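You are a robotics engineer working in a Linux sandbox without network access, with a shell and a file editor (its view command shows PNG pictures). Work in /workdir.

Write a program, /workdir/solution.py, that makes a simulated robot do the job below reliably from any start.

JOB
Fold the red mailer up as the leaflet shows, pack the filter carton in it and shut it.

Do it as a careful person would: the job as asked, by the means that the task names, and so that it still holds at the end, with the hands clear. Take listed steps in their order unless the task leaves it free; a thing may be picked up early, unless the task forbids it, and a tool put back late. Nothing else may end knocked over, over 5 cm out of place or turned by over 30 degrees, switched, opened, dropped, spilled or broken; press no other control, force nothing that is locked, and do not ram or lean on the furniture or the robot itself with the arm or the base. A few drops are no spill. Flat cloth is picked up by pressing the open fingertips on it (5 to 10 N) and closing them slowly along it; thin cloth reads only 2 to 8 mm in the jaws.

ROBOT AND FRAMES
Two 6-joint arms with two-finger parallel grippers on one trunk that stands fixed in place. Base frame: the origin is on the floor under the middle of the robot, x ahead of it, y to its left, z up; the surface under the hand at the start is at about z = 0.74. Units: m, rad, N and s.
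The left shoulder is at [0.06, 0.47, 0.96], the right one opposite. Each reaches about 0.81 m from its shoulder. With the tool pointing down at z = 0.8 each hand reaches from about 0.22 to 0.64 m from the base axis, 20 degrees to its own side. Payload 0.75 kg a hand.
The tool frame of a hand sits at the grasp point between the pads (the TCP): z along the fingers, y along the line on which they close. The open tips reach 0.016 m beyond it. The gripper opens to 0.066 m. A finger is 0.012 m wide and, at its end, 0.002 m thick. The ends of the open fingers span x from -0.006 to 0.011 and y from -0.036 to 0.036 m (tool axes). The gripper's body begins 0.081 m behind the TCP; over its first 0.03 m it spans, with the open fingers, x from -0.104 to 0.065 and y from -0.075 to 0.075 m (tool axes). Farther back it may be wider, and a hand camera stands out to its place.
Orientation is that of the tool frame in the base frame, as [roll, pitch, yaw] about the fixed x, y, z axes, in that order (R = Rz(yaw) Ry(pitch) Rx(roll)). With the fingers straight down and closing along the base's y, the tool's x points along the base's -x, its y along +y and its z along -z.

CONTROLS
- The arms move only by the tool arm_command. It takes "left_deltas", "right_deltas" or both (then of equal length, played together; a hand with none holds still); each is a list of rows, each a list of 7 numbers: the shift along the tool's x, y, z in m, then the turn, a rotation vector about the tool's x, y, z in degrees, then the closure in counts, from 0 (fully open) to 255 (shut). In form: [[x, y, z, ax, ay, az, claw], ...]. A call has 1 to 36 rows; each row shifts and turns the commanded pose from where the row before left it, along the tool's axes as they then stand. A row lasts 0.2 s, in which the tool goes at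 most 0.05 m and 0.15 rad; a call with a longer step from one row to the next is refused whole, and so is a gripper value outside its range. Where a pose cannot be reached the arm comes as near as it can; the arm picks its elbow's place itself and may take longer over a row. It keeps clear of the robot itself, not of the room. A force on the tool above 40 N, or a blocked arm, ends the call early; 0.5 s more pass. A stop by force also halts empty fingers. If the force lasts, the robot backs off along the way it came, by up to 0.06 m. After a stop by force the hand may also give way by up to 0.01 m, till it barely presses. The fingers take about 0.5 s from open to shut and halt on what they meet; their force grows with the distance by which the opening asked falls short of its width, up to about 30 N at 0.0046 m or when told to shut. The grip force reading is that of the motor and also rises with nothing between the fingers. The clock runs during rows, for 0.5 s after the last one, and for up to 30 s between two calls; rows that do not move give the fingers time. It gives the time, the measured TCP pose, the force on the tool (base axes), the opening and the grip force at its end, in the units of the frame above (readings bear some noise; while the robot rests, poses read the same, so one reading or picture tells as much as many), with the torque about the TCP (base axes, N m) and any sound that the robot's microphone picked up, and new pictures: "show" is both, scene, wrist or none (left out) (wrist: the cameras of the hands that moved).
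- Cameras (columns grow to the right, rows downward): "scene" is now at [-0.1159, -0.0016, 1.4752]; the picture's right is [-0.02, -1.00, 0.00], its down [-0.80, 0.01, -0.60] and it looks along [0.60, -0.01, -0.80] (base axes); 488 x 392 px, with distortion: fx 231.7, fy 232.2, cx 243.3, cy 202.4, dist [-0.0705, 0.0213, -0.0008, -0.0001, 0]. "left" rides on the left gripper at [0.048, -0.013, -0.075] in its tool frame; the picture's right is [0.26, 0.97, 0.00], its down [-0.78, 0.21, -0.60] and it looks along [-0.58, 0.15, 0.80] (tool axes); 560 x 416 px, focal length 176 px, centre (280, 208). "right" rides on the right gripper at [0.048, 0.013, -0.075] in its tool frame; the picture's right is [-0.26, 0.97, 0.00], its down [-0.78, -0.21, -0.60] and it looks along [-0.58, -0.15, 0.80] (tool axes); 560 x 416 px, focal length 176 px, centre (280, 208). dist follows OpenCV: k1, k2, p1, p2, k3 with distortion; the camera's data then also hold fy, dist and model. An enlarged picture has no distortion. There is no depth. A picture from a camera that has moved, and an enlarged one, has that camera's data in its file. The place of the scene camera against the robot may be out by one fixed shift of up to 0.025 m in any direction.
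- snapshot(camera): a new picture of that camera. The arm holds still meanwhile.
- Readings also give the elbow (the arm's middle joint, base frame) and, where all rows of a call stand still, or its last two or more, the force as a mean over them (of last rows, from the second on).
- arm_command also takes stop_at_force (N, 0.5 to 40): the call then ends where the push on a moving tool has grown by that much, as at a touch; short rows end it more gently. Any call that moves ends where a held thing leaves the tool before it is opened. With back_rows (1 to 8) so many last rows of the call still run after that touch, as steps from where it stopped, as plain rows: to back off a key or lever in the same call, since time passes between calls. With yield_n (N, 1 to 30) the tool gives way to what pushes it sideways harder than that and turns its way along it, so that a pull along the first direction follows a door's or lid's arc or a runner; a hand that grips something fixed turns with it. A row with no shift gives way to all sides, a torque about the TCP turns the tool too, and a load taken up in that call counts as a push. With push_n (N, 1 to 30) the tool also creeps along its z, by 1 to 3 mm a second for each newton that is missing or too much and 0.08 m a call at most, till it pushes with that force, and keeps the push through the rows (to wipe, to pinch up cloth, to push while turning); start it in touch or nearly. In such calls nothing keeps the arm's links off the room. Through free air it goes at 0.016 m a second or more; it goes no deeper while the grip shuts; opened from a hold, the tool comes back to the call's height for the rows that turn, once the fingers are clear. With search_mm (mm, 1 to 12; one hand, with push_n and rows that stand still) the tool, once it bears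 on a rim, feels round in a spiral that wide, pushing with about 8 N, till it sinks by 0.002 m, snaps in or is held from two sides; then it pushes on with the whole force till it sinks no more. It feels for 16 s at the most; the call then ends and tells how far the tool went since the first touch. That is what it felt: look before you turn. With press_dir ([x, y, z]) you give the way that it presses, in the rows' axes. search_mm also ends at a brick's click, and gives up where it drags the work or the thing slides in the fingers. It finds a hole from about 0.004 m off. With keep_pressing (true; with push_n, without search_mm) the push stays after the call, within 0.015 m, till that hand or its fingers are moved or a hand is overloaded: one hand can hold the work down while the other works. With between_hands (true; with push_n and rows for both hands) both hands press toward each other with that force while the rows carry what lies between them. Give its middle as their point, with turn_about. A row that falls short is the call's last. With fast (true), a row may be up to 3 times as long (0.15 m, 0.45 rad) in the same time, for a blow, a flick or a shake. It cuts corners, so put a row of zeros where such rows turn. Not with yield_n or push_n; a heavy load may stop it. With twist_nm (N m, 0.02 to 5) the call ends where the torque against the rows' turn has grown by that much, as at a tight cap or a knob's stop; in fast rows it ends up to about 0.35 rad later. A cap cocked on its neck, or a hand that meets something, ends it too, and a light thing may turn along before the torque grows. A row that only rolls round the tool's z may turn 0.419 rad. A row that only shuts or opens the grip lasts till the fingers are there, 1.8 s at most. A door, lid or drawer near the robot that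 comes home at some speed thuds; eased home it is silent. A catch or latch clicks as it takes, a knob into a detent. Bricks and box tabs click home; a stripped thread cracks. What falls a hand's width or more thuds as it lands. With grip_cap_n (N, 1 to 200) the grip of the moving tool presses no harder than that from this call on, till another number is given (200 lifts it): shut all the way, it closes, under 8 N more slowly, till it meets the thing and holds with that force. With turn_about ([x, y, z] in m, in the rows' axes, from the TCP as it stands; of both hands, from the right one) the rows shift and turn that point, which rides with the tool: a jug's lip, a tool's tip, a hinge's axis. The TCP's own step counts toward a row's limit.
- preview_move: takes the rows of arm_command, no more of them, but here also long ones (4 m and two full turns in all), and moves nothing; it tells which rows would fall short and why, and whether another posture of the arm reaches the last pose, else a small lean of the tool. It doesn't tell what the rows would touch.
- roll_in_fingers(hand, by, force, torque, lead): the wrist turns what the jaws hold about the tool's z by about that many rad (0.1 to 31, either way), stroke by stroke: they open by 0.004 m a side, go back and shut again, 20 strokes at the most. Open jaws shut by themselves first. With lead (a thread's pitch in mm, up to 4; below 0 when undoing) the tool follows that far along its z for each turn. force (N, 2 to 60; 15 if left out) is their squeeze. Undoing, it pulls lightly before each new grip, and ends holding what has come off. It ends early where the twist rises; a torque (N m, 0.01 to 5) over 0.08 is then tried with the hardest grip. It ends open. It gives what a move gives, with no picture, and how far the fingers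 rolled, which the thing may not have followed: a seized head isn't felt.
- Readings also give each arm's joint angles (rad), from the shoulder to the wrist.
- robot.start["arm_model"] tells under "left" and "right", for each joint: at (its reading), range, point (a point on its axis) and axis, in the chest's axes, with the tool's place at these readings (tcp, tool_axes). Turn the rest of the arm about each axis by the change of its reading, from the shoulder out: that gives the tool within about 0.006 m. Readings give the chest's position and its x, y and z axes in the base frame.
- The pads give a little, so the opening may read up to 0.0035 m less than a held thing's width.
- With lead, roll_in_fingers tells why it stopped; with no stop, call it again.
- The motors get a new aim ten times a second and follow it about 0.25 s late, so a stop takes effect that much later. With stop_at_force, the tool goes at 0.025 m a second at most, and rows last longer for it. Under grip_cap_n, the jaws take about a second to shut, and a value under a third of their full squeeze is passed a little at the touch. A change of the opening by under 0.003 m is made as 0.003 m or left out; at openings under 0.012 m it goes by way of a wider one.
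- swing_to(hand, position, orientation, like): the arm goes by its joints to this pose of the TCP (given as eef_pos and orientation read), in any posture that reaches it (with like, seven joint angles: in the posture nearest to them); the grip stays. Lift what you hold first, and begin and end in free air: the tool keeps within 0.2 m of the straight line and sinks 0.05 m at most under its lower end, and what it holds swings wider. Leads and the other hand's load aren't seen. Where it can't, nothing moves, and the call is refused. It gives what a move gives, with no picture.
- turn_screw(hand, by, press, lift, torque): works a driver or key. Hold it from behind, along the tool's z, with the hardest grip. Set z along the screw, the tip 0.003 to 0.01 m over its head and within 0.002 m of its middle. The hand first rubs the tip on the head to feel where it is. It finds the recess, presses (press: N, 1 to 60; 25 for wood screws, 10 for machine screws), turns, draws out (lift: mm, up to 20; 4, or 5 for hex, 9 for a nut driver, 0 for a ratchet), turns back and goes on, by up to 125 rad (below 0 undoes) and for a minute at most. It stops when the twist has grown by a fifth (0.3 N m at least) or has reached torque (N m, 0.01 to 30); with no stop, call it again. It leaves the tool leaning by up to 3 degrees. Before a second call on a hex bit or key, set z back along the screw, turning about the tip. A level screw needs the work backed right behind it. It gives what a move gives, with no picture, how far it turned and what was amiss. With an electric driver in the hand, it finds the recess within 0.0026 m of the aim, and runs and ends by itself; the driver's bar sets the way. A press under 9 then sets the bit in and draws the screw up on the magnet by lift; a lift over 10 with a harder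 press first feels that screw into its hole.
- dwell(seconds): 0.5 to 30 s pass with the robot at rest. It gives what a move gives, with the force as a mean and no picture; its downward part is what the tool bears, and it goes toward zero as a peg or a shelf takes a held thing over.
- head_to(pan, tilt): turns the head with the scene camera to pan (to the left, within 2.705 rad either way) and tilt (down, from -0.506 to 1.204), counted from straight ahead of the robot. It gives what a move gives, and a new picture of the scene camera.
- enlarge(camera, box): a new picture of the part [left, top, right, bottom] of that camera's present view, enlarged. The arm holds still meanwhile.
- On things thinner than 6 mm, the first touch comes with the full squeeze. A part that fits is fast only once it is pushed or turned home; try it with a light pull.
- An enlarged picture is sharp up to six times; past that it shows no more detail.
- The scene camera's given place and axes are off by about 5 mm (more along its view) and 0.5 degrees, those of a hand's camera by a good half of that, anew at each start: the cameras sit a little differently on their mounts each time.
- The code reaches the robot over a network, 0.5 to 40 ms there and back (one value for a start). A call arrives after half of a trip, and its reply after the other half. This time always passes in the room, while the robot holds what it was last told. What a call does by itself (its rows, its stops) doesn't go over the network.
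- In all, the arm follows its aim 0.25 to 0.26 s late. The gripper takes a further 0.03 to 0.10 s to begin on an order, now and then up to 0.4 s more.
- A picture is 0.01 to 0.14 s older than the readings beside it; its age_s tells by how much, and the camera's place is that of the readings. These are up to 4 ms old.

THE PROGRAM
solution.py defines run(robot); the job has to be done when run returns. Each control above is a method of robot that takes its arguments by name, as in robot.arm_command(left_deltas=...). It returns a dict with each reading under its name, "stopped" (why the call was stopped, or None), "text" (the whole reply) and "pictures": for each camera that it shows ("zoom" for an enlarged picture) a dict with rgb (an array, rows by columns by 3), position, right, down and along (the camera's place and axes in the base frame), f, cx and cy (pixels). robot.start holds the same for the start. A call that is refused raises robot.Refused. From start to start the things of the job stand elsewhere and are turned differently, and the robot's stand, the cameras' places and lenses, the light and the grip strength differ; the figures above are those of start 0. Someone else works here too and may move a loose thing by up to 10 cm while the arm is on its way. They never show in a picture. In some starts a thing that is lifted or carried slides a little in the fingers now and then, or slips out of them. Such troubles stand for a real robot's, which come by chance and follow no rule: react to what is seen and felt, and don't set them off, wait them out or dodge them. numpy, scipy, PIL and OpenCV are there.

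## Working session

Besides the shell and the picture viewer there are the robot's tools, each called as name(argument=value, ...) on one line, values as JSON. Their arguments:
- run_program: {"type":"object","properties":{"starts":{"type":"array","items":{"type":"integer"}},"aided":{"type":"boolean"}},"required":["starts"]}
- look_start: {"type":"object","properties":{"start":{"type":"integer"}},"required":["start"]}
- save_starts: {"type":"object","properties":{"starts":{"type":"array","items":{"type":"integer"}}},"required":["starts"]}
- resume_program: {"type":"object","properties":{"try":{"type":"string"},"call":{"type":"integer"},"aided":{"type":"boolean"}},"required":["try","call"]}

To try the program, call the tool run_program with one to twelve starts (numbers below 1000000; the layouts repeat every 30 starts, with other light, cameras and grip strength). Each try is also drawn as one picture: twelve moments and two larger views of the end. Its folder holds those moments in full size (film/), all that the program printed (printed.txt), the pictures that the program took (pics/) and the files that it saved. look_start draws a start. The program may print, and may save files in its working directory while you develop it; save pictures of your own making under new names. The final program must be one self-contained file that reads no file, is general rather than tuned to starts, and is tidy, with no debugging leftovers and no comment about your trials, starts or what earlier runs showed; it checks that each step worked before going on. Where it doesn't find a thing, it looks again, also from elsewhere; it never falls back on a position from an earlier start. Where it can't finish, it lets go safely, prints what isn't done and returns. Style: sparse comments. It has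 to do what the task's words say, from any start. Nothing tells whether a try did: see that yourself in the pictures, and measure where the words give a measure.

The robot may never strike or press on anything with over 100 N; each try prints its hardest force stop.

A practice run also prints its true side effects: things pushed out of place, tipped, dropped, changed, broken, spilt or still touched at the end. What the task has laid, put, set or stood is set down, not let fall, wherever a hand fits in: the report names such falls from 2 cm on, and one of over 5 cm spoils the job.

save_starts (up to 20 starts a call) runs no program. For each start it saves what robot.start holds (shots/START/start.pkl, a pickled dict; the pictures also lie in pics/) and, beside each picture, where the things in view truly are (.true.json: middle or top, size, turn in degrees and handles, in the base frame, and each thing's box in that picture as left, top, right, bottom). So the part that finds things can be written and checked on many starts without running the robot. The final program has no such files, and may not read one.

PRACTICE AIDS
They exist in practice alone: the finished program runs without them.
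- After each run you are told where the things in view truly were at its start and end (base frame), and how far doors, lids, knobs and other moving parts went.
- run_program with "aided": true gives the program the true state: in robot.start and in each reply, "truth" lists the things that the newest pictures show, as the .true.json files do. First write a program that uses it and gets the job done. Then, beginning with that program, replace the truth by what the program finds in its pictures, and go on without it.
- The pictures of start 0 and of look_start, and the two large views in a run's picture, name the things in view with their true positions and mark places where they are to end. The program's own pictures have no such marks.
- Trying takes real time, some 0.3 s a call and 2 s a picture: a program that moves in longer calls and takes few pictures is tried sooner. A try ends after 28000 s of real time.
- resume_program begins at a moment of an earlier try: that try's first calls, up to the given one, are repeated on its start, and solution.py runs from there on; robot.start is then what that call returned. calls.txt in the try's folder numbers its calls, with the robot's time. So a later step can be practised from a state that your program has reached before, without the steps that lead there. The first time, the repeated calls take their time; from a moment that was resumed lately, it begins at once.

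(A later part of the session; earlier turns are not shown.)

```bash
cd /workdir; cat src/a_base.py src/b_arm.py src/c_model.py
```

```text
"""Folds the red mailer, packs the filter carton in it and shuts it.

Lengths are in mm. Joint angles are in rad, all other angles in degrees.
The mailer's frame has its origin under the middle of the floor, x along the
long side and y toward the lid.
"""
from collections import namedtuple

import cv2
import numpy as np
from scipy import ndimage
from scipy.optimize import least_squares
from scipy.spatial.transform import Rotation

TABLE = 740.0
EX, EY, EZ = np.eye(3)


class Failure(Exception):
    """A step could not be done."""


def vec(*values):
    return np.array(values, float)


def unit(v):
    return np.asarray(v, float) / np.linalg.norm(v)


def sin(deg):
    return np.sin(np.radians(deg))


def cos(deg):
    return np.cos(np.radians(deg))


def wrap(deg):
    return (deg + 180.0) % 360.0 - 180.0


def turn(rotvec):
    return cv2.Rodrigues(np.array(rotvec, float))[0]


def about(axis, deg):
    return turn(unit(axis) * np.radians(deg))


def rotvec_of(R):
    return Rotation.from_matrix(R).as_rotvec()


class Pose:
    """A rigid transform."""

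    def __init__(self, p=(0, 0, 0), R=np.eye(3)):
        self.p, self.R = np.array(p, float), np.array(R, float)

    def __matmul__(self, other):
        return Pose(self.p + self.R @ other.p, self.R @ other.R)

    def __call__(self, points):
        return np.asarray(points, float) @ self.R.T + self.p

    def inv(self):
        return Pose(-self.R.T @ self.p, self.R.T)

    def moved(self, shift):
        return Pose(self.p + shift, self.R)

    def toward(self, other, part):
        step = turn(part * rotvec_of(self.R.T @ other.R))
        return Pose(self.p + part * (other.p - self.p), self.R @ step)

    def twist(self):
        return np.r_[self.p, rotvec_of(self.R)]

    @property
    def yaw(self):
        return np.degrees(np.arctan2(self.R[1, 0], self.R[0, 0]))


def small_pose(twist):
    return Pose(twist[:3], turn(twist[3:]))


def on_table(x, y, yaw):
    return Pose((x, y, TABLE), about(EZ, yaw))


def axes(along, closing):
    """The hand's axes for fingers that point along one direction and close along another."""
    z = unit(along)
    y = unit(closing - z * np.dot(closing, z))
    return np.column_stack([np.cross(y, z), y, z])


DOWN = axes(-EZ, EY)


# ---------------------------------------------------------------- the arms

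UPPER_ARM = vec(59.5, 0, 300)
FOREARM, WRIST_TO_TCP = 300.0, 199.7
TIP = Pose((3.5, 0, 16))  # midway between the ends of the fingers
OPEN = 66.0
STIFFNESS = vec(43, 265, 227, 10, 37, 10.4)  # N m / rad
DROOP = np.radians([0, 0.2, 0.12, 0.6, 0.2, 1.4])  # per N m of gravity
PLAY = np.radians([0.19, 0.47, 0.43, 0.16, 0.24, 0.18])  # half the band in which friction holds a joint
PLAY_PER_LOAD = np.radians([0, 0.087, 0, 0, 0, 0])
ROW_TIME, MAX_ROWS = 0.2, 36

# A point of a path: the pose of the fingertips, their opening and the force they exert.
Way = namedtuple("Way", "pose gap push", defaults=(None, (0, 0, 0)))


class Arm:
    """One arm: its kinematics, its calibration and what its motors were last told."""

    def __init__(self, name, start):
        self.name = name
        self.sign = 1 if name == "right" else -1
        model = start["arm_model"][name]
        self.shoulder = 1000 * (vec(*model["point"][1]) + start["chest position"])
        self.limits = np.delete(model["range"], 2, axis=0)
        self.stand, self.offsets, self.hand = Pose(), np.zeros(6), TIP
        self.gap, self.push = OPEN, np.zeros(3)
        self.read(start)
        self.lose_aim()

    def chain(self, q):
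        """The joints' axes, a point on each, and the TCP, as the motors count them."""
        spin = EZ * self.sign
        R, joint_axes, frames = np.eye(3), [], []
        for axis, angle in zip((spin, EY, EY, spin, EY, spin), q):
            joint_axes.append(R @ axis)
            R = R @ turn(axis * angle)
            frames.append(R)
        elbow = self.shoulder + frames[1] @ UPPER_ARM
        wrist = elbow + frames[2][:, 2] * FOREARM
        points = [self.shoulder, self.shoulder, elbow, wrist, wrist, wrist]
        return np.array(joint_axes), np.array(points), Pose(wrist + R[:, 2] * WRIST_TO_TCP, R)

    def forward(self, q):
        return self.chain(q)[2]

    def inverse(self, tcp, near):
        w = tcp.p - tcp.R[:, 2] * WRIST_TO_TCP - self.shoulder
        upper, bend = np.linalg.norm(UPPER_ARM), np.arctan2(UPPER_ARM[0], UPPER_ARM[2])
        elbow = np.arccos(np.clip((w @ w - upper**2 - FOREARM**2) / (2 * upper * FOREARM), -1, 1))
        heading = np.arctan2(w[1], w[0])
        lean = np.arctan2(np.hypot(w[0], w[1]), w[2])
        lean -= np.arctan2(FOREARM * np.sin(elbow), upper + FOREARM * np.cos(elbow))
        M = (turn(EZ * heading) @ turn(EY * (lean + elbow))).T @ tcp.R
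        options = []
        for flip in (1, -1):
            q = vec(self.sign * heading, lean - bend, elbow + bend,
                    self.sign * np.arctan2(flip * M[1, 2], flip * M[0, 2]),
                    flip * np.arccos(np.clip(M[2, 2], -1, 1)),
                    self.sign * np.arctan2(flip * M[2, 1], -flip * M[2, 0]))
            options.append(near + (q - near + np.pi) % (2 * np.pi) - np.pi)
        return min(options, key=lambda q: np.abs(q - near).sum())

    def flange(self, q):
        return self.stand @ self.forward(q + self.offsets)

    def joints_for(self, pose, near):
        tcp = self.stand.inv() @ pose @ self.hand.inv()
        return self.inverse(tcp, near + self.offsets) - self.offsets

    def margin(self, q):
        """How far the joints are from their ends, from a straight elbow and from a straight wrist."""
        return min((q - self.limits[:, 0]).min(), (self.limits[:, 1] - q).min(), q[2] - 0.22)

    @property
    def pose(self):
        return self.flange(self.q) @ self.hand

    def sag(self, q):
        """How far gravity draws each joint from its aim, and the joint's play."""
        joint_axes, points, tcp = self.chain(q)
        shoulder, elbow, wrist = points[1:4]
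        masses = ((1, 0.80, shoulder + 0.68 * (elbow - shoulder)),
                  (2, 0.73, elbow + 0.62 * (wrist - elbow)),
                  (5, 0.76, tcp((-12, 0, -110))))
        torque = np.zeros(6)
        for last, mass, centre in masses:
            lever = np.cross(joint_axes, centre - points)[:last + 1, 2]
            torque[:last + 1] -= 9.8e-3 * mass * lever
        return DROOP * torque, PLAY + PLAY_PER_LOAD * np.abs(torque)

    def aim_for(self, q, direction, push):
        """The aim that takes the joints to q, moving in the given directions and exerting a force."""
        droop, play = self.sag(q)
        joint_axes, points, tcp = self.chain(q)
        torque = 1e-3 * np.cross(joint_axes, tcp(TIP.p) - points) @ push
        return q - droop + direction * play + torque / STIFFNESS

    def read(self, reply):
        rough = np.delete(reply[self.name + "_joint angles"], 2)
        R = Rotation.from_euler("xyz", reply[self.name + "_orientation"]).as_matrix()
        self.tcp = Pose(1000 * vec(*reply[self.name + "_eef_pos"]), R)
        self.q = self.inverse(self.tcp, rough)
        self.width = 1000 * reply[self.name + "_width"]

    def lose_aim(self):
        """Start afresh from the measured pose where the commanded one isn't known."""
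        self.aim = self.q - self.sag(self.q)[0]
        self.direction, self.push, self.doubt = np.zeros(6), np.zeros(3), 1.0
        self.goal = self.q.copy()

    def expected(self, q, aims):
        """Where the joints come to rest in free air after these aims."""
        for aim in aims:
            droop, play = self.sag(q)
            q = np.clip(q, aim + droop - play, aim + droop + play)
        return q


class Rig:
    """Moves the arms along paths, making up for their sag and friction."""

    def __init__(self, robot):
        self.robot = robot
        self.left, self.right = Arm("left", robot.start), Arm("right", robot.start)
        self.arms = (self.left, self.right)
        self.reply = robot.start

    def other(self, arm):
        return self.left if arm is self.right else self.right

    def take(self, reply):
        self.reply = reply
        for arm in self.arms:
            arm.read(reply)
        return reply

    def move(self, paths, speed=120.0, free=False, **options):
        """Plays one path for each given arm, point by point in step with each other.

        With free, the hands touch nothing heavy, so the miss at the end tells about the aim.
        """
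        steps = {arm: [] for arm in paths}
        last = {arm: Way(arm.flange(arm.goal) @ arm.hand, arm.gap, arm.push) for arm in paths}
        for k in range(max(map(len, paths.values()))):
            ways = {arm: path[min(k, len(path) - 1)] for arm, path in paths.items()}
            count = max(self.rows_between(last[arm].pose, ways[arm].pose, speed) for arm in paths)
            for arm, way in ways.items():
                way = Way(way.pose, last[arm].gap if way.gap is None else way.gap, vec(*way.push))
                for part in np.arange(1, count + 1) / count:
                    near = steps[arm][-1][0] if steps[arm] else arm.goal
                    q = arm.joints_for(last[arm].pose.toward(way.pose, part), near)
                    steps[arm].append((q, way.gap, last[arm].push + part * (way.push - last[arm].push)))
                last[arm] = way
        return self.play(steps, free, lead=speed < 100, **options)

    def swing(self, goals, speed=0.6, **options):
        """Takes arms through free air to the given joints, in a straight line of the joints."""
        count = max(int(np.abs(q - arm.goal).max() / (speed * ROW_TIME)) + 1 for arm, q in goals.items())
        steps = {arm: [(arm.goal + (q - arm.goal) * k / count, arm.gap, np.zeros(3)) for k in range(1, count + 1)]
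                 for arm, q in goals.items()}
        return self.play(steps, True, **options)

    @staticmethod
    def rows_between(a, b, speed):
        angle = np.linalg.norm(rotvec_of(a.R.T @ b.R))
        by_turn = angle / min(0.12, speed * ROW_TIME / 110)
        return int(max(np.linalg.norm(b.p - a.p) / (speed * ROW_TIME), by_turn) - 1e-6) + 1

    def play(self, steps, free, lead=False, **options):
        for arm, path in steps.items():
            if min(arm.margin(q) for q, _, _ in path) < 0.03:
                raise Failure(f"the {arm.name} arm cannot reach where it has to go")
        rows = {arm: [] for arm in steps}
        now = {arm: (arm.goal, arm.direction, arm.gap, arm.push) for arm in steps}
        for k in range(len(next(iter(steps.values())))):
            turned = {arm: np.where(np.abs(path[k][0] - now[arm][0]) > 4e-4,
                                    np.sign(path[k][0] - now[arm][0]), now[arm][1]) for arm, path in steps.items()}
            # Joints that reverse first take up their play, while the hand stands still.
            if lead and any(np.any((turned[a] != now[a][1])[1:3] & (np.abs(steps[a][k][0] - now[a][0])[1:3] > 3e-3))
                            for a in steps):
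                for arm, (q, _, gap, push) in now.items():
                    rows[arm].append((arm.aim_for(q, turned[arm], push), gap))
            for arm, path in steps.items():
                q, gap, push = path[k]
                rows[arm].append((arm.aim_for(q, turned[arm], push), gap))
                now[arm] = (q, turned[arm], gap, push)
        expected = {arm: arm.expected(arm.q, [aim for aim, _ in rows[arm]]) for arm in steps}
        for arm, state in now.items():
            arm.goal, arm.direction, arm.gap, arm.push = state
        self.send(rows, options)
        for arm in steps:
            if free and not arm.push.any():
                miss = arm.q - expected[arm]
                arm.aim = arm.aim + arm.doubt * miss
                arm.doubt = max(0.35, 0.7 * arm.doubt)
        return self.reply

    def send(self, rows, options):
        deltas = {arm: [] for arm in rows}
        for k in range(len(next(iter(rows.values())))):
            spans = {arm: (arm.forward(arm.aim), arm.forward(path[k][0])) for arm, path in rows.items()}
            twists = [(a.inv() @ b).twist() for a, b in spans.values()]
            parts = int(max(max(np.linalg.norm(t[:3]) / 48, np.linalg.norm(t[3:]) / 0.145) for t in twists)) + 1
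            for arm, (a, b) in spans.items():
                arm.aim, gap = rows[arm][k]
                claw = float(np.clip(255 * (1 - gap / OPEN), 0, 255))
                for i in range(parts):
                    t = (a.toward(b, i / parts).inv() @ a.toward(b, (i + 1) / parts)).twist()
                    deltas[arm].append([*map(float, t[:3] / 1000), *map(float, np.degrees(t[3:])), claw])
        total = len(next(iter(deltas.values())))
        for first in range(0, total, MAX_ROWS):
            call = {arm.name + "_deltas": d[first:first + MAX_ROWS] for arm, d in deltas.items()}
            extra = {k: v for k, v in options.items() if k != "show" or first + MAX_ROWS >= total}
            reply = self.take(self.robot.arm_command(**call, **extra))
            short = [f"{key}: {reply[key]}" for key in reply if " hand " in key and "row" in str(reply[key])]
            if reply["stopped"] or short:
                for arm in self.arms:
                    if reply["stopped"] or any(text.startswith(arm.name) for text in short):
                        arm.lose_aim()
                raise Stopped(reply["stopped"] or short[0])

    def settle(self, arms, within=1.2, tries=3):
        """Corrects the hands in free air till they are where their paths ended."""
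        for _ in range(tries):
            off = [arm for arm in arms
                   if np.linalg.norm(arm.pose.p - (arm.flange(arm.goal) @ arm.hand).p) > within]
            if not off:
                return
            steps = {arm: [(arm.goal, arm.gap, np.zeros(3))] for arm in off}
            for arm in off:
                arm.goal = np.where(np.abs(arm.q - arm.goal) > 1.2e-3, arm.q, arm.goal)
            self.play(steps, True)


class Stopped(Failure):
    """The robot ended a move early."""


# ---------------------------------------------------------------- the mailer

CARD = 2.7  # thickness
HALF_X, HALF_Y, WALL = 88.4, 51.5, 53.0
CARTON = vec(50, 100, 28)

# A panel as it lies in the flat blank: the point and the axis of its crease, and its corners.
# cuts lists the sides, by their first corner, that are cut edges and not creases.
Panel = namedtuple("Panel", "parent pivot axis corners cuts")


def symmetric(half):
    return half + [(-x, y) for x, y in reversed(half)]


def blank():
    panels = {
        "floor": Panel(None, None, None, symmetric([(88.4, -51.5), (88.4, 51.5)]), ()),
        "front": Panel("floor", (0, -51.5), -EX, symmetric([(8, -96), (11, -104.5), (85.6, -104.5), (85.6, -51.5)]),
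                       (1, 5)),
        "back": Panel("floor", (0, 51.5), EX, symmetric([(85.6, 51.5), (85.6, 104.6)]), ()),
        "lid": Panel("back", (0, 104.6), EX, symmetric([(77.7, 104.6), (77.7, 204.3)]), ()),
        "tuck": Panel("lid", (0, 204.3), EX,
                      symmetric([(72.4, 204.3), (72.4, 227.3), (71, 236.3), (66.5, 244), (59, 249.4), (50, 250.8)]),
                      tuple(range(11))),
    }
    ear = [(85, 54.7), (128.8, 54.8), (132.4, 58.4), (132.4, 86.7), (107.4, 101), (85, 102.3)]
    wing = [(77, 107.3), (88.2, 110.1), (99.7, 117.9), (110.8, 131.7), (120.9, 148.6), (120.9, 182), (77, 197.6)]
    for s in (-1, 1):
        sided = {
            "front ear": ("front", 85, [(x, -y) for x, y in ear], (1, 2, 3, 4)),
            "back ear": ("back", 85, ear, (1, 2, 3, 4)),
            "outer": ("floor", 88.4, [(88.4, -52.7), (141.4, -52.7), (141.4, 52.7), (88.4, 52.7)], ()),
            "top": (("outer", s), 141.4, [(141.4, -48.7), (148.2, -48.4), (148.2, 48.4), (141.4, 48.7)], (0, 2)),
            "inner": (("top", s), 148.2,
                      [(148.2, -48.4), (199.3, -45.7), (199.3, -12), (199.3, 12), (199.3, 45.7), (148.2, 48.4)],
                      (0, 1, 3, 4)),
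            "wing": ("lid", 77, wing, tuple(range(6))),
        }
        for name, (parent, x, corners, cuts) in sided.items():
            panels[name, s] = Panel(parent, (s * x, 0), -s * EY, [(s * a, b) for a, b in corners], cuts)
    return panels


PANELS = blank()


def placed(angles):
    """Where each panel's flat coordinates lie in the mailer's frame, z = 0 in the middle of the card."""
    frames = {}
    for name, panel in PANELS.items():
        if panel.parent is None:
            frames[name] = Pose((0, 0, CARD / 2))
        else:
            R, pivot = turn(panel.axis * np.radians(angles.get(name, 0.0))), vec(*panel.pivot, 0)
            frames[name] = frames[panel.parent] @ Pose(pivot - R @ pivot, R)
    return frames


def rim(name, sides, spacing=3.0):
    """Points along sides of a panel, each with a point further along and one further out."""
    corners = np.c_[PANELS[name].corners, np.zeros(len(PANELS[name].corners))]
    out = []
    for i in sides:
        a, b = corners[i], corners[(i + 1) % len(corners)]
        along = unit(b - a)
        outward = np.cross(along, EZ)
        outward *= np.sign(outward @ ((a + b) / 2 - corners.mean(0)))
        count = max(1, int(np.linalg.norm(b - a) / spacing))
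        for part in (np.arange(count) + 0.5) / count:
            p = a + part * (b - a)
            out.append([p, p + along, p + outward])
    return np.array(out).reshape(-1, 3, 3)


FLAT_RIM = np.concatenate([rim(name, panel.cuts) for name, panel in PANELS.items()]) + EZ * CARD


def finger_rim():
    """The outlines of the open fingers' ends as a hand's camera sees them, in the tool's frame."""
    out = []
    for s in (-1, 1):
        for a, b, outward in (((-1.3, 33, 16), (8.4, 33, 16), EZ), ((-1.3, 33, 16), (-8, 34.7, -4), -EX),
                              ((8.4, 35.3, 16), (12.6, 43.5, -4), EX + s * EY)):
            a, b = vec(*a) * (1, s, 1), vec(*b) * (1, s, 1)
            out += [[p, p + unit(b - a), p + outward] for p in np.linspace(a, b, 12)[2:-2]]
    return np.array(out)
```

```bash
cd /workdir; cat src/d_vision.py src/e_bench.py
```

```text
# ---------------------------------------------------------------- pictures

class View:
    """A picture without distortion, and the camera that took it."""

    def __init__(self, picture, pose=None):
        self.rgb = cv2.GaussianBlur(picture["rgb"].astype(np.float32), (0, 0), 0.7)
        self.red = self.rgb[..., 0] - 1.25 * self.rgb[..., 1]
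        self.f, self.centre = picture["f"], vec(picture["cx"], picture["cy"]) - 0.5
        R = Rotation.from_matrix(np.column_stack([picture[k] for k in ("right", "down", "along")])).as_matrix()
        self.told = Pose(1000 * vec(*picture["position"]), R)
        self.pose = pose or self.told

    def pixels(self, local):
        return self.centre + self.f * local[..., :2] / np.maximum(local[..., 2:], 1.0)

    def project(self, points):
        return self.pixels(self.pose.inv()(points))

    @staticmethod
    def sample(image, uv):
        return ndimage.map_coordinates(image, [uv[..., 1], uv[..., 0]], order=1, cval=np.nan)

    def from_above(self, xs, ys, z):
        grid = np.stack([*np.meshgrid(xs, ys), np.full((len(ys), len(xs)), z)], -1)
        uv = self.project(grid).astype(np.float32)
        return cv2.remap(self.rgb, uv[..., 0], uv[..., 1], cv2.INTER_LINEAR)

    def steps(self, image, uv, normals, reach):
        """How much an image falls at each half pixel along the normals, and how bright it is to either side."""
        line = uv[:, None] + np.arange(-reach - 3, reach + 3.1, 0.5)[:, None] * normals[:, None]
        values, light = self.sample(image, line), np.nan_to_num(self.sample(self.rgb[..., 0], line))
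        return np.nan_to_num(values[:, 5:-7] - values[:, 7:-5]), light[:, :-12], light[:, 12:]

    def card_edges(self, uv, normals, reach):
        fall, inside, outside = self.steps(self.red, uv, normals, reach)
        return fall * (outside > 0.7 * inside)  # a black finger in front of the card makes no edge

    def finger_edges(self, uv, normals, reach):
        return self.steps(-self.rgb[..., 0], uv, normals, reach)[0]


def outward_normals(uv):
    along = uv[:, 1] - uv[:, 0]
    normals = np.c_[along[:, 1], -along[:, 0]]
    normals /= np.maximum(np.linalg.norm(normals, axis=1, keepdims=True), 1e-9)
    return normals * np.where(((uv[:, 2] - uv[:, 0]) * normals).sum(1) < 0, -1, 1)[:, None]


def strongest(profiles, reach):
    """The offset in pixels and the height of each profile's peak."""
    i, k = np.arange(len(profiles)), np.clip(profiles.argmax(1), 1, profiles.shape[1] - 2)
    a, b, c = profiles[i, k - 1], profiles[i, k], profiles[i, k + 1]
    return 0.5 * (k + np.clip(0.5 * (a - c) / np.minimum(a - 2 * b + c, -1e-6), -1, 1)) - reach, b


Fit = namedtuple("Fit", "x hits information")


def fit_edges(view, edges, model, spread, reaches, start=None):
    """Finds the x for which model(x), rim points in the camera's frame, lies on the picture's edges."""
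    spread = np.asarray(spread, float)
    x = np.zeros(len(spread)) if start is None else np.array(start, float)
    for reach in reaches:
        local = model(x)
        uv = view.pixels(local)
        normals = outward_normals(uv)
        offset, height = strongest(edges(uv[:, 0], normals, reach), reach)
        seen = (height > max(4.0, 0.25 * np.percentile(height, 90))) & (local[:, 0, 2] > 20)
        J = np.stack([((view.pixels(model(x + d)[:, 0]) - uv[:, 0]) * normals).sum(1) / d.sum()
                      for d in np.diag(spread * 1e-3)], 1)
        step, scale = np.zeros(len(x)), max(reach / 6, 0.5)
        for _ in range(8):
            weight = seen / (1 + ((offset - J @ step) / scale) ** 2) / scale**2
            information = J.T @ (J * weight[:, None])
            step = np.linalg.solve(information + np.diag(spread**-2), J.T @ (weight * offset) - x / spread**2)
        x = x + step
    return Fit(x, seen & (np.abs(offset - J @ step) < 1.0), information)


def wood_or_red(rgb):
    """1 for red card, -1 for the bench and other bright things, 0 for what is dark or unseen."""
    r, g = rgb[..., 0], rgb[..., 1]
    red = (r > 1.75 * g) & (r > 30)
    bright = ~red & (r > 0.7 * np.median(r[red])) if red.any() else ~red
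    return red.astype(np.float32) - bright


def shadow(angles, pose, eye, origin, cell, size):
    """The mailer's outline as it is seen from the eye against the bench."""
    mask = np.zeros((size, size), np.uint8)
    for name, frame in placed(angles).items():
        corners = (pose @ frame)(np.c_[PANELS[name].corners, np.zeros(len(PANELS[name].corners))])
        flat = eye + (corners - eye) * ((TABLE - eye[2]) / (corners[:, 2:] - eye[2]))
        cv2.fillPoly(mask, [np.round(((flat[:, :2] - origin) / cell + size // 2) * 8).astype(np.int32)], 1, shift=3)
    return mask


def search_mailer(view, angles, around, yaws, reach):
    """The pose on the bench at which the mailer's outline covers the red best, and how well."""
    cell, size = 3.0, 201
    half = size // 2 + int(reach / cell)
    ticks = np.arange(-half, half + 1) * cell
    ground = wood_or_red(view.from_above(around[0] + ticks, around[1] + ticks, TABLE))
    best = (-np.inf, None)
    for yaw in yaws:
        mask = shadow(angles, on_table(*around[:2], yaw), view.pose.p, around[:2], cell, size)
        border = cv2.dilate(mask, np.ones((9, 9), np.uint8)) - mask
        scores = cv2.matchTemplate(ground, mask.astype(np.float32) - border, cv2.TM_CCORR)
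        _, score, _, at = cv2.minMaxLoc(scores)
        shift = (vec(*at) - int(reach / cell)) * cell
        best = max(best, (score / mask.sum(), on_table(*(around[:2] + shift), yaw)), key=lambda b: b[0])
    return best


def camera_from_blank(view, mailer, spread, reaches):
    """The camera's pose from the outline of the flat blank."""
    local = (view.pose.inv() @ mailer)(FLAT_RIM)
    fit = fit_edges(view, view.card_edges, lambda x: small_pose(x).inv()(local), spread, reaches)
    return view.pose @ small_pose(fit.x), fit


def blank_from_camera(view, mailer, reaches):
    def model(x):
        return (view.pose.inv() @ mailer @ Pose((x[0], x[1], 0), about(EZ, x[2])))(FLAT_RIM)

    fit = fit_edges(view, view.card_edges, model, (20, 20, 10), reaches)
    return mailer @ Pose((*fit.x[:2], 0), about(EZ, fit.x[2])), fit


def fit_arm(arm, shots, mailer, mount):
    """Fits the arm's stand, its joint offsets and its camera's mount to pictures of the flat blank."""
    spread = np.r_[[15] * 3, np.radians([0.7] * 3), np.radians([1, 1, 1, 3, 3, 3]), [5] * 3, np.radians([1] * 3)]
    floor = np.diag(np.r_[[0.3] * 3, np.radians([0.06] * 3)] ** 2)

    def adopt(x):
        arm.stand = Pose(mailer.p) @ small_pose(x[:6]) @ Pose(-mailer.p)
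        arm.offsets, arm.lens = x[6:12], mount @ small_pose(x[12:])

    def misses(x):
        adopt(x)
        return np.concatenate([w @ ((arm.flange(q) @ arm.lens).inv() @ seen).twist() for q, seen, w in found]
                              + [x / spread])

    x, found = np.zeros(18), []
    wide, narrow = (30, 30, 20, 20, 12, 8, 5, 3, 3), (12, 8, 5, 3, 3)
    for reaches in (wide, wide, narrow):
        adopt(x)
        found = []
        for q, view in shots:
            view.pose = arm.flange(q) @ arm.lens
            seen, fit = camera_from_blank(view, mailer, np.r_[[15] * 3, np.radians([5] * 3)], reaches)
            if fit.hits.sum() > 100:
                cover = 4 * np.linalg.inv(fit.information + 1e-6 * np.eye(6)) + floor
                found.append((q, seen, np.linalg.cholesky(np.linalg.inv(cover)).T))
        if len(found) < 3:
            return False
        x = least_squares(misses, x, x_scale=spread, loss="soft_l1", max_nfev=25).x
    left_over = np.linalg.norm(misses(x)[:-18].reshape(-1, 6), axis=1)
    arm.quality = np.round(left_over, 1)
    return np.sum(left_over < 7) >= 6


def fit_fingers(arm, views, mount):
    """Finds the fingertips against the hand's camera."""
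    view = views[0]
    view.rgb = np.median([v.rgb for v in views], axis=0)
    local, points = mount.inv(), finger_rim()
    fit = fit_edges(view, view.finger_edges, lambda x: local(points + x), [4] * 3, (12, 12, 8, 5, 3, 3))
    arm.hand = arm.lens @ local @ Pose(fit.x) @ TIP
    return fit.hits.mean() > 0.7


# ---------------------------------------------------------------- finding things

class Bench(Rig):
    """The robot with what it knows of its own errors and of the things in front of it."""

    def __init__(self, robot):
        super().__init__(robot)
        self.eye, self.mailer, self.angles = None, None, {}
        self.scene = None

    def park(self, *arms, gap=None, **options):
        """Takes hands, which must be clear of the mailer, to their own sides."""
        paths = {}
        for arm in arms:
            here = arm.flange(arm.goal) @ arm.hand
            up = here.moved(EZ * max(0.0, TABLE + 190 - here.p[2]))
            if arm.margin(arm.joints_for(up, arm.goal)) > 0.05:
                paths[arm] = [Way(up, gap)]
        if paths:
            self.move(paths, 180, free=True)
        goals = {arm: arm.joints_for(Pose((300, -arm.sign * 300, TABLE + 220), DOWN), vec(0, 0, 1.5, 0, 1.5, 0))
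                 for arm in arms}
        self.swing(goals, **options)

    def zoom(self, centre, radius):
        """An enlarged picture of the scene camera round a point."""
        local = (self.eye or self.scene.told).inv()(centre)
        u, v = self.scene.pixels(local)
        rows, columns = self.scene.red.shape
        half = np.clip(self.scene.f * radius / local[2], rows / 12, rows / 2) * vec(columns / rows, 1)
        middle = np.clip((u, v), half, vec(columns, rows) - half)
        box = [int(round(e)) for e in (*(middle - half), *(middle + half))]
        return View(self.robot.enlarge(camera="scene", box=box)["pictures"]["zoom"], self.eye)

    def find_blank(self):
        """Finds the flat blank and sets the scene camera right by it."""
        for pan, tilt in ((0.0, 0.98), (0.3, 0.9), (-0.3, 0.9)):
            self.scene = View(self.take(self.robot.head_to(pan=pan, tilt=tilt))["pictures"]["scene"])
            self.eye = None
            middle = vec(400, 0, TABLE)
            score, pose = search_mailer(self.zoom(middle, 380), {}, middle, np.arange(-180, 180, 4), 280)
            if score < 0.6:
                continue
            view = self.zoom(pose((0, 50, 0)), 220)
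            pose, _ = blank_from_camera(view, pose, (16, 12, 8, 6))
            eye, fit = camera_from_blank(view, pose, np.r_[[25] * 3, np.radians([1.5] * 3)], (10, 8, 5, 3, 3, 3))
            if fit.hits.mean() > 0.55:
                self.eye, self.mailer = eye, pose
                return
        raise Failure("the flat mailer was not found")

    def blank_has_moved(self):
        view = self.zoom(self.mailer((0, 50, 0)), 220)
        pose, fit = blank_from_camera(view, self.mailer, (5, 3, 3))
        return fit.hits.mean() < 0.4 or np.abs(pose(FLAT_RIM[:, 0]) - self.mailer(FLAT_RIM[:, 0])).max() > 1.0

    def calibrate(self, arm):
        """Looks at the blank from several postures to learn where the fingertips truly are."""
        target = self.mailer((0, 30, 0))
        home = np.degrees(np.arctan2(*(arm.shoulder - target)[1::-1]))
        shots = []
        for side, lean, distance, roll in ((0, 20, 150, 1.6), (45, 35, 130, 1.0), (55, 15, 110, 0.3),
                                           (10, 5, 120, -0.6), (-10, 30, 140, -1.5), (-55, 20, 110, -0.9),
                                           (-50, 40, 150, 0.0), (-20, 45, 160, 0.9), (0, 25, 100, 0.1)):
            for ease in (0, 8, 16):
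                heading = home - arm.sign * side
                back = vec(sin(lean + ease) * cos(heading), sin(lean + ease) * sin(heading), cos(lean + ease))
                q = arm.joints_for(Pose(target + distance * back, axes(-back, EY)), vec(0, 0, 1.5, 0, 1.5, 0))
                q[5] = roll
                if arm.margin(q) > 0.12:
                    reply = self.swing({arm: q}, show="wrist")
                    view = View(reply["pictures"][arm.name])
                    mount = arm.tcp.inv() @ view.told
                    shots.append((arm.q, view))
                    break
        self.park(arm)
        return fit_arm(arm, shots, self.mailer, mount) and fit_fingers(arm, [view for _, view in shots], mount)

    def get_bearings(self):
        self.park(*self.arms, gap=OPEN)
        self.find_blank()
        for arm in self.arms:
            for _ in range(3):
                good = self.calibrate(arm)
                if self.blank_has_moved():
                    self.refind_blank()
                elif good:
                    break
            else:
                raise Failure(f"the {arm.name} hand could not be measured against the mailer")

    def refind_blank(self):
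        middle = self.mailer.p
        score, pose = search_mailer(self.zoom(middle, 380), {}, middle, np.arange(-180, 180, 4), 200)
        self.mailer, fit = blank_from_camera(self.zoom(pose((0, 50, 0)), 220), pose, (16, 12, 8, 5, 3, 3))
        if fit.hits.mean() < 0.4:
            raise Failure("the flat mailer was lost from sight")
```

```bash
cd /workdir; cat build.py dev/devlib.py dev/xlib.py dev/x2.py
```

```text
import sys,glob,base64,zlib,pickle
src=''.join(open(f).read() for f in sorted(glob.glob('/workdir/src/*.py')))
if len(sys.argv)>1:
    src+=open('/workdir/dev/devlib.py').read()+open(sys.argv[1]).read()
    raw=open(sys.argv[2],'rb').read() if len(sys.argv)>2 else b''
    src+='\nSTATE=%r\n'%base64.b64encode(raw).decode()
    if raw: print('resume at call',pickle.loads(zlib.decompress(raw))[2])
compile(src,'solution.py','exec'); open('/workdir/solution.py','w').write(src)


# ---- dev only
import pickle, base64, zlib, time, traceback
np.set_printoptions(precision=1, suppress=True, linewidth=200)
_LOG = open('log.txt', 'w')
def log(*a): print(*a, file=_LOG, flush=True)
class Spy:
    def __init__(s, robot, n=0):
        s.robot, s.start, s.n, s.Refused, s.truth, s.hist = robot, robot.start, n, robot.Refused, {}, []
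        s.fresh = set(); s.note(robot.start)
    def note(s, r):
        if 'truth' in r:
            s.fresh = {t['name'] for t in r['truth']}
            s.truth.update({t['name']: t for t in r['truth']})
    def __getattr__(s, name):
        def call(**kw):
            r = getattr(s.robot, name)(**kw); s.n += 1; s.note(r)
            for k in r:
                if 'sound' in k or 'hear' in k or 'micro' in k: log('   SOUND', s.n, k, r[k])
            if r.get('stopped'): log('   STOPPED', s.n, r['stopped'])
            return r
        return call
def true_name(k):
    if isinstance(k, str): return 'red mailer ' + {'front': 'front wall', 'back': 'back wall', 'lid': 'lid', 'tuck': 'tuck flap'}[k]
    return 'red mailer ' + ('left ' if k[1] < 0 else 'right ') + {'outer': 'outer wall', 'top': 'wall top', 'inner': 'inner wall', 'wing': 'lid wing'}.get(k[0], k[0])
def short(k): return k if isinstance(k, str) else ('L' if k[1] < 0 else 'R') + k[0].replace('front ', 'f').replace('back ', 'b')
def true_angles(b):
    return {k: b.robot.truth[true_name(k)]['now'] for k in PANELS if k != 'floor' and true_name(k) in b.robot.truth}
def true_pose(b):
    m = b.robot.truth['red mailer']; return on_table(1000 * m['centre'][0], 1000 * m['centre'][1], m['yaw'])
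def tr(b, tag=''):
    m = b.robot.truth.get('red mailer')
    if m: log(f'[{b.robot.n}] {tag} | box', np.array(m['centre']) * 1000, m['yaw'], m['tilt'], '' if 'red mailer' in b.robot.fresh else '(old)',
        ' '.join(f"{short(k)}={v:.0f}{'' if true_name(k) in b.robot.fresh else '?'}" for k, v in true_angles(b).items() if abs(v) > 1))
def where(b, arm, tag=''):
    g = arm.flange(arm.goal) @ arm.hand; B = b.mailer.inv()
    log(f'[{b.robot.n}] {tag} {arm.name} at', B(arm.pose.p), 'err', B.R @ (arm.pose.p - g.p), 'F', b.reply[arm.name + '_force'], 'w %.1f' % arm.width)
def checkpoint(b, name):
    r, rep = b.robot, b.reply; b.robot = None; b.reply = {k: v for k, v in rep.items() if k not in ('pictures', 'truth')}
    keep = {k: getattr(b.scene, k) for k in ('rgb', 'red')}; b.scene.rgb = None; b.scene.red = np.zeros(keep['red'].shape, bool)
    def plain(o):
        if isinstance(o, Arm): return ('@armref', o.name)
        if isinstance(o, Pose): return ('@pose', o.p, o.R)
        if isinstance(o, View): return ('@view', plain(o.__dict__))
        if isinstance(o, dict): return {k: plain(v) for k, v in o.items()}
        if isinstance(o, (list, tuple)) and type(o) in (list, tuple): return type(o)(plain(v) for v in o)
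        return o
    st = (plain(b.__dict__), {a.name: plain(a.__dict__) for a in b.arms}, r.n, r.truth)
    open(f'ck_{name}.pkl', 'wb').write(zlib.compress(pickle.dumps(st)))
    b.robot, b.reply = r, rep; b.scene.__dict__.update(keep); log(f'== checkpoint {name} at call {r.n}, t={rep.get("time_s")}')
def restore(cls, robot):
    d, arms, n, truth = pickle.loads(zlib.decompress(base64.b64decode(STATE)))
    spy = Spy(robot, n); spy.truth = {**truth, **spy.truth}
    b = cls.__new__(cls); A = {k: Arm.__new__(Arm) for k in arms}
    def live(o):
        if isinstance(o, tuple) and o and isinstance(o[0], str) and o[0][:1] == '@':
            if o[0] == '@armref': return A[o[1]]
            if o[0] == '@pose': return Pose(o[1], o[2])
            v = View.__new__(View); v.__dict__.update(live(o[1])); return v
        if isinstance(o, dict): return {k: live(v) for k, v in o.items()}
        if type(o) in (list, tuple): return type(o)(live(v) for v in o)
        return o
    for k in arms: A[k].__dict__.update(live(arms[k]))
    b.__dict__.update(live(d)); b.robot = spy
    return b
def run(robot):
    t0 = time.time(); cls = globals().get('Job', Bench)
    b = restore(cls, robot) if STATE else cls(Spy(robot))
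    try: experiment(b)
    except Exception: log(traceback.format_exc()[-1200:]); print('EXC')
    log('done: calls', b.robot.n, 'real %.0f' % (time.time() - t0))
def hand(b, arm, P, out, lean, side=0.0, flip=None, roll=0.0):
    """pose with the fingers leaning toward `out` (box frame); side: which point across the gap is put on P (+ = lower finger)"""
    out = unit(vec(*out[:2], 0)); along = -out * sin(lean) - EZ * cos(lean); low = out * cos(lean) - EZ * sin(lean)
    opts = []
    for f in ((1, -1) if flip is None else (flip,)):
        R = axes(along, f * low) @ about(EZ, roll)
        pose = b.mailer @ Pose(vec(*P) - side * low, R)
        q = arm.joints_for(pose, arm.goal); opts.append((abs(q[5]) + abs(q[3]) * 0.3 - 5 * min(arm.margin(q), 0.05) * 20, pose))
    return min(opts, key=lambda o: o[0])[1]
def goto(b, d, gap=None):
    b.swing({a: a.joints_for(p, vec(0, 0, 1.5, 0, 1.5, 0)) for a, p in d.items()})
def look(b, tag, P=(0, 0, 30), r=170):
    v = b.zoom(b.mailer(P), r); tr(b, tag); return v
def hand(b, arm, P, out, lean, side=0.0, flip=None, roll=0.0):
    """pose with the fingers leaning toward `out` (box frame); side: which point across the gap is put on P (+ = lower finger)"""
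    out = unit(vec(*out[:2], 0)); along = -out * sin(lean) - EZ * cos(lean); low = out * cos(lean) - EZ * sin(lean)
    opts = []
    for f in ((1, -1) if flip is None else (flip,)):
        R = axes(along, f * low) @ about(EZ, roll)
        pose = b.mailer @ Pose(vec(*P) - side * low, R)
        q = arm.joints_for(pose, arm.goal); opts.append((abs(q[5]) + abs(q[3]) * 0.3 - 5 * min(arm.margin(q), 0.05) * 20, pose))
    return min(opts, key=lambda o: o[0])[1]
def goto(b, d, gap=None):
    b.swing({a: a.joints_for(p, vec(0, 0, 1.5, 0, 1.5, 0)) for a, p in d.items()})
def look(b, tag, P=(0, 0, 30), r=170):
    v = b.zoom(b.mailer(P), r); tr(b, tag); return v
def experiment(b):
    L, R = b.left, b.right
    H = lambda z, y=0: hand(b, L, (-20, 38 + y, z), EY, 40)
    L.gap = 0
    first = True
    def ang(): return b.robot.truth['red mailer front wall']['now']
    for lean, method in ((50, 'hover'), (50, 'rise'), (50, 'blank'), (25, 'hover'), (25, 'rise'), (25, 'blank'), (62, 'hover'), (62, 'blank')):
        S = lambda y, z: hand(b, R, (-40, y, z), -EY, lean, 34)
        if first: goto(b, {L: H(60), R: S(-115, 60)}); first = False
        b.move({L: [Way(H(10))], R: [Way(S(-112, 20)), Way(S(-109, 8))]}, 60, free=True)
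        b.move({L: [Way(H(CARD + 1.3)), Way(H(CARD + 1.3), 0, (0, 0, -7))], R: [Way(S(-109, 1)), Way(S(-109, 1), None, (0, 0, -2))]}, 25)
        z0 = 1 + (R.pose.p - S(-109, 1).p)[2]; log('-----', lean, method, 'z0 %.1f' % z0); where(b, L); where(b, R)
        try:
            if method == 'hover':
                b.move({R: [Way(S(-109, z0 + 0.5))]}, 20); where(b, R)
                for y in (-105, -102, -99, -96):
                    b.move({R: [Way(S(y, z0 + 0.5))]}, 15); where(b, R, 'a=%.1f' % ang())
                    if abs(R.pose.p - S(y, z0).p).max() > 4: break
            elif method == 'rise':
                b.move({R: [Way(S(-109, z0 + 0.5))]}, 20)
                for y, z in ((-103.5, 0.5), (-102, 4), (-100, 9), (-97, 14), (-92, 18)):
                    b.move({R: [Way(S(y, z0 + z))]}, 15); where(b, R, 'a=%.1f' % ang())
            else:
                for y in (-4, -7, -10, -13):
                    b.move({L: [Way(H(CARD + 1.5, y), 0, b.mailer.R @ (0, -3, -7))]}, 15); where(b, L, 'a=%.1f' % ang())
                where(b, R)
        except Stopped as e: log(e)
        tr(b); b.robot.snapshot(camera='right'); look(b, 'end')
        here = lambda a, d: Way(a.pose.moved(b.mailer.R @ d))
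        b.move({R: [here(R, (0, -5, 3)), here(R, (0, -25, 8))], L: [here(L, (0, 0, 0)), here(L, (0, 0, 12))]}, 40); tr(b, 'released')
        t = b.robot.truth['red mailer']
        b.mailer, fit = blank_from_camera(b.zoom(b.mailer((0, 50, 0)), 220), b.mailer, (12, 8, 5, 3, 3)); log(b.mailer.p, fit.hits.mean())
```

View /workdir/start0/pics/000_scene.png

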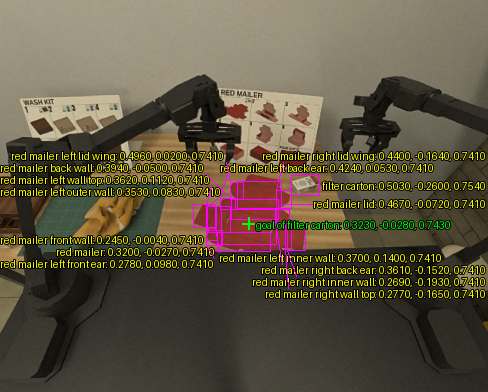

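```bash
cd /workdir; ls pics runs/010_start19 runs/010_start19/pics; cat runs/010_start19/log.txt | head -80; ls shots/19; cat shots/19/pics/*scene*.true.json | head -c 6000
```

```text
pics:
m.png
rect.png

runs/010_start19:
calls.txt
film
film.png
log.txt
pics
printed.txt
solution.py

runs/010_start19/pics:
041_zoom.json
041_zoom.png
050_right.json
050_right.png
051_zoom.json
051_zoom.png
054_zoom.json
054_zoom.png
064_right.json
064_right.png
065_zoom.json
065_zoom.png
067_zoom.json
067_zoom.png
075_right.json
075_right.png
076_zoom.json
076_zoom.png
079_zoom.json
079_zoom.png
087_right.json
087_right.png
088_zoom.json
088_zoom.png
090_zoom.json
090_zoom.png
101_right.json
101_right.png
102_zoom.json
102_zoom.png
104_zoom.json
104_zoom.png
112_right.json
112_right.png
113_zoom.json
113_zoom.png
115_zoom.json
115_zoom.png
123_right.json
123_right.png
124_zoom.json
124_zoom.png
126_zoom.json
126_zoom.png
134_right.json
134_right.png
135_zoom.json
135_zoom.png
137_zoom.json
137_zoom.png
----- 50 hover z0 1.3
[32]  left at [-21.1  38.    3.6] err [-1.1  0.  -0.4] F [-2.0, 4.3, 16.3] w 0.0
[32]  right at [-41.5 -87.   27.4] err [-1.5  0.1  0.3] F [-2.6, -5.7, 7.9] w 65.5
[33]  right at [-41.4 -86.8  27.4] err [-1.4  0.3 -0.5] F [3.1, 2.0, -4.0] w 66.1
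[34] a=-0.0 right at [-39.6 -84.7  27.6] err [ 0.4 -1.6 -0.3] F [-3.2, -4.1, 2.1] w 66.1
[35] a=-0.0 right at [-39.  -82.7  27.4] err [ 1.  -2.5 -0.5] F [-3.4, -7.0, 4.8] w 66.1
[36] a=-0.0 right at [-37.9 -82.2  27.3] err [ 2.1 -5.1 -0.6] F [-6.7, -15.0, 9.7] w 66.1
[36]  | box [372. -14. 741.] -3.0 0  
[38] end | box [372. -14. 741.] -3.0 0  
[39] released | box [372. -13. 742.] -3.0 0  
[376.9 -22.7 740. ] 0.7249417249417249
----- 50 rise z0 1.4
[42]  left at [-18.9  38.8   3.9] err [ 1.1  0.8 -0.1] F [-1.5, -2.5, 10.5] w 0.0
[42]  right at [-40.8 -87.3  27.4] err [-0.8 -0.2  0.4] F [-3.7, -7.8, 8.9] w 65.5
[44] a=0.0 right at [-39.  -82.3  27.9] err [ 1.  -0.7 -0. ] F [-3.3, -3.2, 2.6] w 66.1
[45] a=0.0 right at [-39.2 -80.8  30.5] err [ 0.8 -0.6 -0.9] F [-1.3, -1.5, -2.7] w 66.1
[46] a=0.0 right at [-39.9 -78.   35.3] err [ 0.1  0.1 -1.1] F [-0.7, -0.6, -3.8] w 66.1
[47] a=0.0 right at [-40.4 -74.8  40.7] err [-0.4  0.4 -0.7] F [-1.8, -1.2, -3.4] w 66.1
[48] a=0.0 right at [-39.8 -70.7  43.8] err [ 0.2 -0.6 -1.6] F [-0.3, -1.4, -3.5] w 66.1
[48]  | box [372. -13. 741.] -3.0 0  
[50] end | box [372. -13. 741.] -3.0 0  
[51] released | box [372. -13. 742.] -3.0 0  
[376.9 -22.5 740. ] 0.703962703962704
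----- 50 blank z0 1.3
[54]  left at [-19.8  39.    4. ] err [0.2 1.  0. ] F [-4.0, -0.1, 11.0] w 0.0
[54]  right at [-41.5 -86.6  27.4] err [-1.5  0.6  0.3] F [-2.4, -4.1, 5.4] w 65.8
[55] a=0.1 left at [-21.4  33.8   4. ] err [-1.4 -0.2 -0.2] F [0.1, 10.0, 11.9] w 0.0
[56] a=0.1 left at [-21.5  31.3   4. ] err [-1.5  0.3 -0.2] F [-1.0, 11.3, 12.9] w 0.0
[57] a=0.1 left at [-21.5  27.6   4.2] err [-1.5 -0.4 -0. ] F [-1.5, 11.5, 13.3] w 0.0
[58] a=0.1 left at [-21.7  25.3   4.2] err [-1.7  0.3 -0. ] F [-1.6, 11.2, 13.9] w 0.0
[58]  right at [-40.6 -87.   27.5] err [-0.6  0.1  0.4] F [-4.3, -7.3, 9.1] w 65.5
[58]  | box [371. -17. 741.] -3.0 0  
[60] end | box [371. -17. 741.] -3.0 0  
[61] released | box [369. -18. 742.] -3.0 0  
[374.5 -27.9 740. ] 0.7249417249417249
----- 25 hover z0 0.8
[64]  left at [-19.4  38.4   4. ] err [0.6 0.4 0. ] F [-3.4, -1.0, 10.3] w 0.0
[64]  right at [-40.8 -77.4  15.2] err [-0.8  0.8 -0.2] F [-4.9, -5.4, 8.3] w 66.1
[65]  right at [-40.6 -77.1  16.1] err [-0.6  1.1  0.4] F [0.8, 0.3, -3.3] w 66.1
[66] a=0.1 right at [-39.7 -75.2  15. ] err [ 0.3 -1.  -0.7] F [-4.2, -3.6, 1.3] w 66.1
[67] a=-0.0 right at [-39.3 -73.9  15.1] err [ 0.7 -2.8 -0.6] F [-5.4, -9.3, 6.9] w 66.1
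[68] a=-0.0 right at [-39.  -73.5  14.9] err [ 1.  -5.3 -0.8] F [-8.0, -14.8, 9.0] w 66.1
[68]  | box [370. -18. 741.] -3.0 0  
[70] end | box [370. -18. 741.] -3.0 0  
[71] released | box [371. -18. 742.] -3.0 0  
[375.9 -27.2 740. ] 0.6573426573426573
----- 25 rise z0 1.0
[74]  left at [-18.8  39.4   3.9] err [ 1.2  1.4 -0.1] F [-1.4, -2.8, 10.0] w 0.0
[74]  right at [-39.4 -77.7  15.4] err [0.6 0.5 0. ] F [-3.7, -5.2, 10.0] w 66.1
[76] a=-0.0 right at [-39.4 -74.   15.3] err [ 0.6 -1.3 -0.5] F [-5.1, -7.3, 2.8] w 66.1
[77] a=0.2 right at [-39.7 -73.7  15.3] err [ 0.3 -2.5 -4.1] F [0.0, -2.0, -5.0] w 66.1
[78] a=3.2 right at [-39.7 -73.6  18.4] err [ 0.3 -4.4 -6. ] F [-1.1, -3.7, -5.2] w 66.1
[79] a=4.8 right at [-39.3 -73.4  20.8] err [ 0.7 -7.2 -8.6] F [-0.9, -6.1, -5.0] w 66.1
[80] a=6.7 right at [-38.7 -72.6  22.6] err [  1.3 -11.4 -10.8] F [-3.0, -11.7, -4.0] w 66.1
[80]  | box [371. -17. 742.] -3.0 1  front=7
[82] end | box [371. -17. 742.] -3.0 1  front=7
[83] released | box [373. -16. 742.] -3.0 0  
[377.7 -25.6 740. ] 0.6503496503496503
----- 25 blank z0 0.9
[86]  left at [-18.6  39.6   4. ] err [ 1.4  1.6 -0. ] F [-2.1, 1.4, 12.8] w 0.0
[86]  right at [-38.6 -77.1  15.3] err [ 1.4  1.1 -0.1] F [-2.4, -1.1, 3.5] w 65.5
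[87] a=0.8 left at [-19.8  35.    4.2] err [ 0.2  1.  -0. ] F [-0.8, 9.9, 13.2] w 0.0
[88] a=0.8 left at [-20.3  32.1   4.1] err [-0.3  1.1 -0.1] F [-0.1, 10.6, 12.0] w 0.0
[89] a=0.8 left at [-20.5  29.5   4. ] err [-0.5  1.5 -0.2] F [-0.6, 10.6, 11.5] w 0.0
[90] a=0.8 left at [-20.8  26.5   4. ] err [-0.8  1.5 -0.2] F [-0.1, 10.2, 10.8] w 0.0
[90]  right at [-38.6 -77.   15.3] err [ 1.4  1.2 -0.1] F [-2.0, -3.3, 6.0] w 66.1
[90]  | box [372. -19. 741.] -3.0 0  
[92] end | box [372. -19. 741.] -3.0 0  
[93] released | box [369. -20. 742.] -3.0 0  
[374.1 -29.2 740. ] 0.668997668997669
----- 62 hover z0 1.4
[96]  left at [-19.5  38.4   4.3] err [0.5 0.4 0.3] F [-0.8, -1.0, 9.9] w 0.0
[96]  right at [-39.5 -93.1  31.4] err [ 0.5 -0.   0.4] F [-2.1, -6.9, 10.0] w 65.2
[97]  right at [-40.7 -93.   31.6] err [-0.7 -0.  -0.3] F [3.5, 2.6, -4.1] w 66.1
[98] a=0.7 right at [-39.2 -90.2  31.7] err [ 0.8 -1.2 -0.3] F [-3.1, -6.0, 5.6] w 65.8
[99] a=0.7 right at [-37.8 -88.3  31.7] err [ 2.2 -2.2 -0.2] F [-2.8, -6.2, 5.1] w 65.8
[100] a=0.7 right at [-36.7 -87.6  31.5] err [ 3.3 -4.6 -0.4] F [-4.9, -12.7, 9.2] w 65.8
[100]  | box [369. -19. 741.] -3.0 0  
[102] end | box [369. -19. 741.] -3.0 0  
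[103] released | box [370. -18. 742.] -4.0 0  
pics
start.pkl
{"time_s": 0.0, "things": [{"name": "red mailer", "centre": [0.371, -0.014, 0.741], "size": [0.176, 0.103, 0.003], "yaw": -3.0, "tilt": 0, "foot_top_z": [0.74, 0.743], "box": [156, 154, 198, 202]}, {"name": "filter carton", "centre": [0.377, -0.326, 0.754], "size": [0.05, 0.1, 0.028], "yaw": 134.0, "tilt": 0, "foot_top_z": [0.74, 0.768], "box": [236, 132, 265, 152]}, {"name": "red mailer inside", "top": [0.372, -0.01, 0.743], "size": [0.132, 0.076], "yaw": -3.0}, {"name": "red mailer back wall", "centre": [0.375, 0.065, 0.741], "moves": "turns", "axis": [1.0, -0.05, 0.0], "pivot": [0.374, 0.038, 0.741], "now": -0.0, "shut_open": [90.0, 0.0], "box": [143, 164, 169, 207]}, {"name": "red mailer lid", "centre": [0.379, 0.141, 0.741], "moves": "turns", "axis": [1.0, -0.05, 0.0], "pivot": [0.377, 0.091, 0.741], "now": -0.0, "shut_open": [90.0, 0.0], "box": [118, 171, 154, 216]}, {"name": "red mailer left back ear", "centre": [0.268, 0.068, 0.741], "handles": [[0.251, 0.065, 0.741]], "moves": "turns", "axis": [0.05, 1.0, 0.0], "pivot": [0.291, 0.069, 0.741], "now": 0.0, "shut_open": [90.0, 0.0], "box": [155, 202, 172, 216]}, {"name": "red mailer left lid wing", "centre": [0.283, 0.146, 0.741], "handles": [[0.267, 0.158, 0.741]], "moves": "turns", "axis": [0.05, 1.0, 0.0], "pivot": [0.302, 0.143, 0.741], "now": 0.0, "shut_open": [90.0, 0.0], "box": [128, 206, 154, 225]}, {"name": "red mailer left outer wall", "centre": [0.257, -0.008, 0.741], "moves": "turns", "axis": [0.05, 1.0, 0.0], "pivot": [0.283, -0.009, 0.741], "now": -0.0, "shut_open": [90.0, 0.0], "box": [169, 191, 203, 216]}, {"name": "red mailer right back ear", "centre": [0.482, 0.058, 0.741], "handles": [[0.499, 0.053, 0.741]], "moves": "turns", "axis": [-0.05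, -1.0, 0.0], "pivot": [0.46, 0.061, 0.741], "now": 0.0, "shut_open": [90.0, 0.0], "box": [143, 155, 156, 168]}, {"name": "red mailer right lid wing", "centre": [0.475, 0.137, 0.741], "handles": [[0.493, 0.146, 0.741]], "moves": "turns", "axis": [-0.05, -1.0, 0.0], "pivot": [0.456, 0.135, 0.741], "now": 0.0, "shut_open": [90.0, 0.0], "box": [119, 166, 143, 180]}, {"name": "red mailer tuck flap", "centre": [0.383, 0.213, 0.741], "handles": [[0.384, 0.228, 0.741]], "moves": "turns", "axis": [1.0, -0.05, 0.0], "pivot": [0.382, 0.19, 0.741], "now": -0.0, "shut_open": [90.0, 0.0], "box": [106, 182, 125, 219]}, {"name": "red mailer left wall top", "centre": [0.227, -0.006, 0.741], "moves": "turns", "axis": [0.05, 1.0, 0.0], "pivot": [0.23, -0.006, 0.741], "now": -0.0, "shut_open": [90.0, 0.0], "box": [175, 203, 202, 216]}, {"name": "red mailer right outer wall", "centre": [0.486, -0.019, 0.741], "moves": "turns", "axis": [-0.05, -1.0, 0.0], "pivot": [0.46, -0.018, 0.741], "now": -0.0, "shut_open": [90.0, 0.0], "box": [153, 144, 182, 163]}, {"name": "red mailer front wall", "centre": [0.368, -0.091, 0.741], "moves": "turns", "axis": [-1.0, 0.05, 0.0], "pivot": [0.369, -0.065, 0.741], "now": 0.0, "shut_open": [90.0, 0.0], "box": [183, 151, 211, 190]}, {"name": "red mailer left inner wall", "centre": [0.198, -0.005, 0.741], "handles": [[0.18, -0.004, 0.741]], "moves": "turns", "axis": [0.05, 1.0, 0.0], "pivot": [0.224, -0.006, 0.741], "now": -0.0, "shut_open": [90.0, 0.0]}, {"name": "red mailer left front ear", "centre": [0.26, -0.085, 0.741], "handles": [[0.244, -0.08, 0.741]], "moves": "turns", "axis": [0.05, 1.0, 0.0], "pivot": [0.283, -0.088, 0.741], "now": -0.0, "shut_open": [90.0, 0.0], "box": [199, 185, 213, 201]}]}
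```

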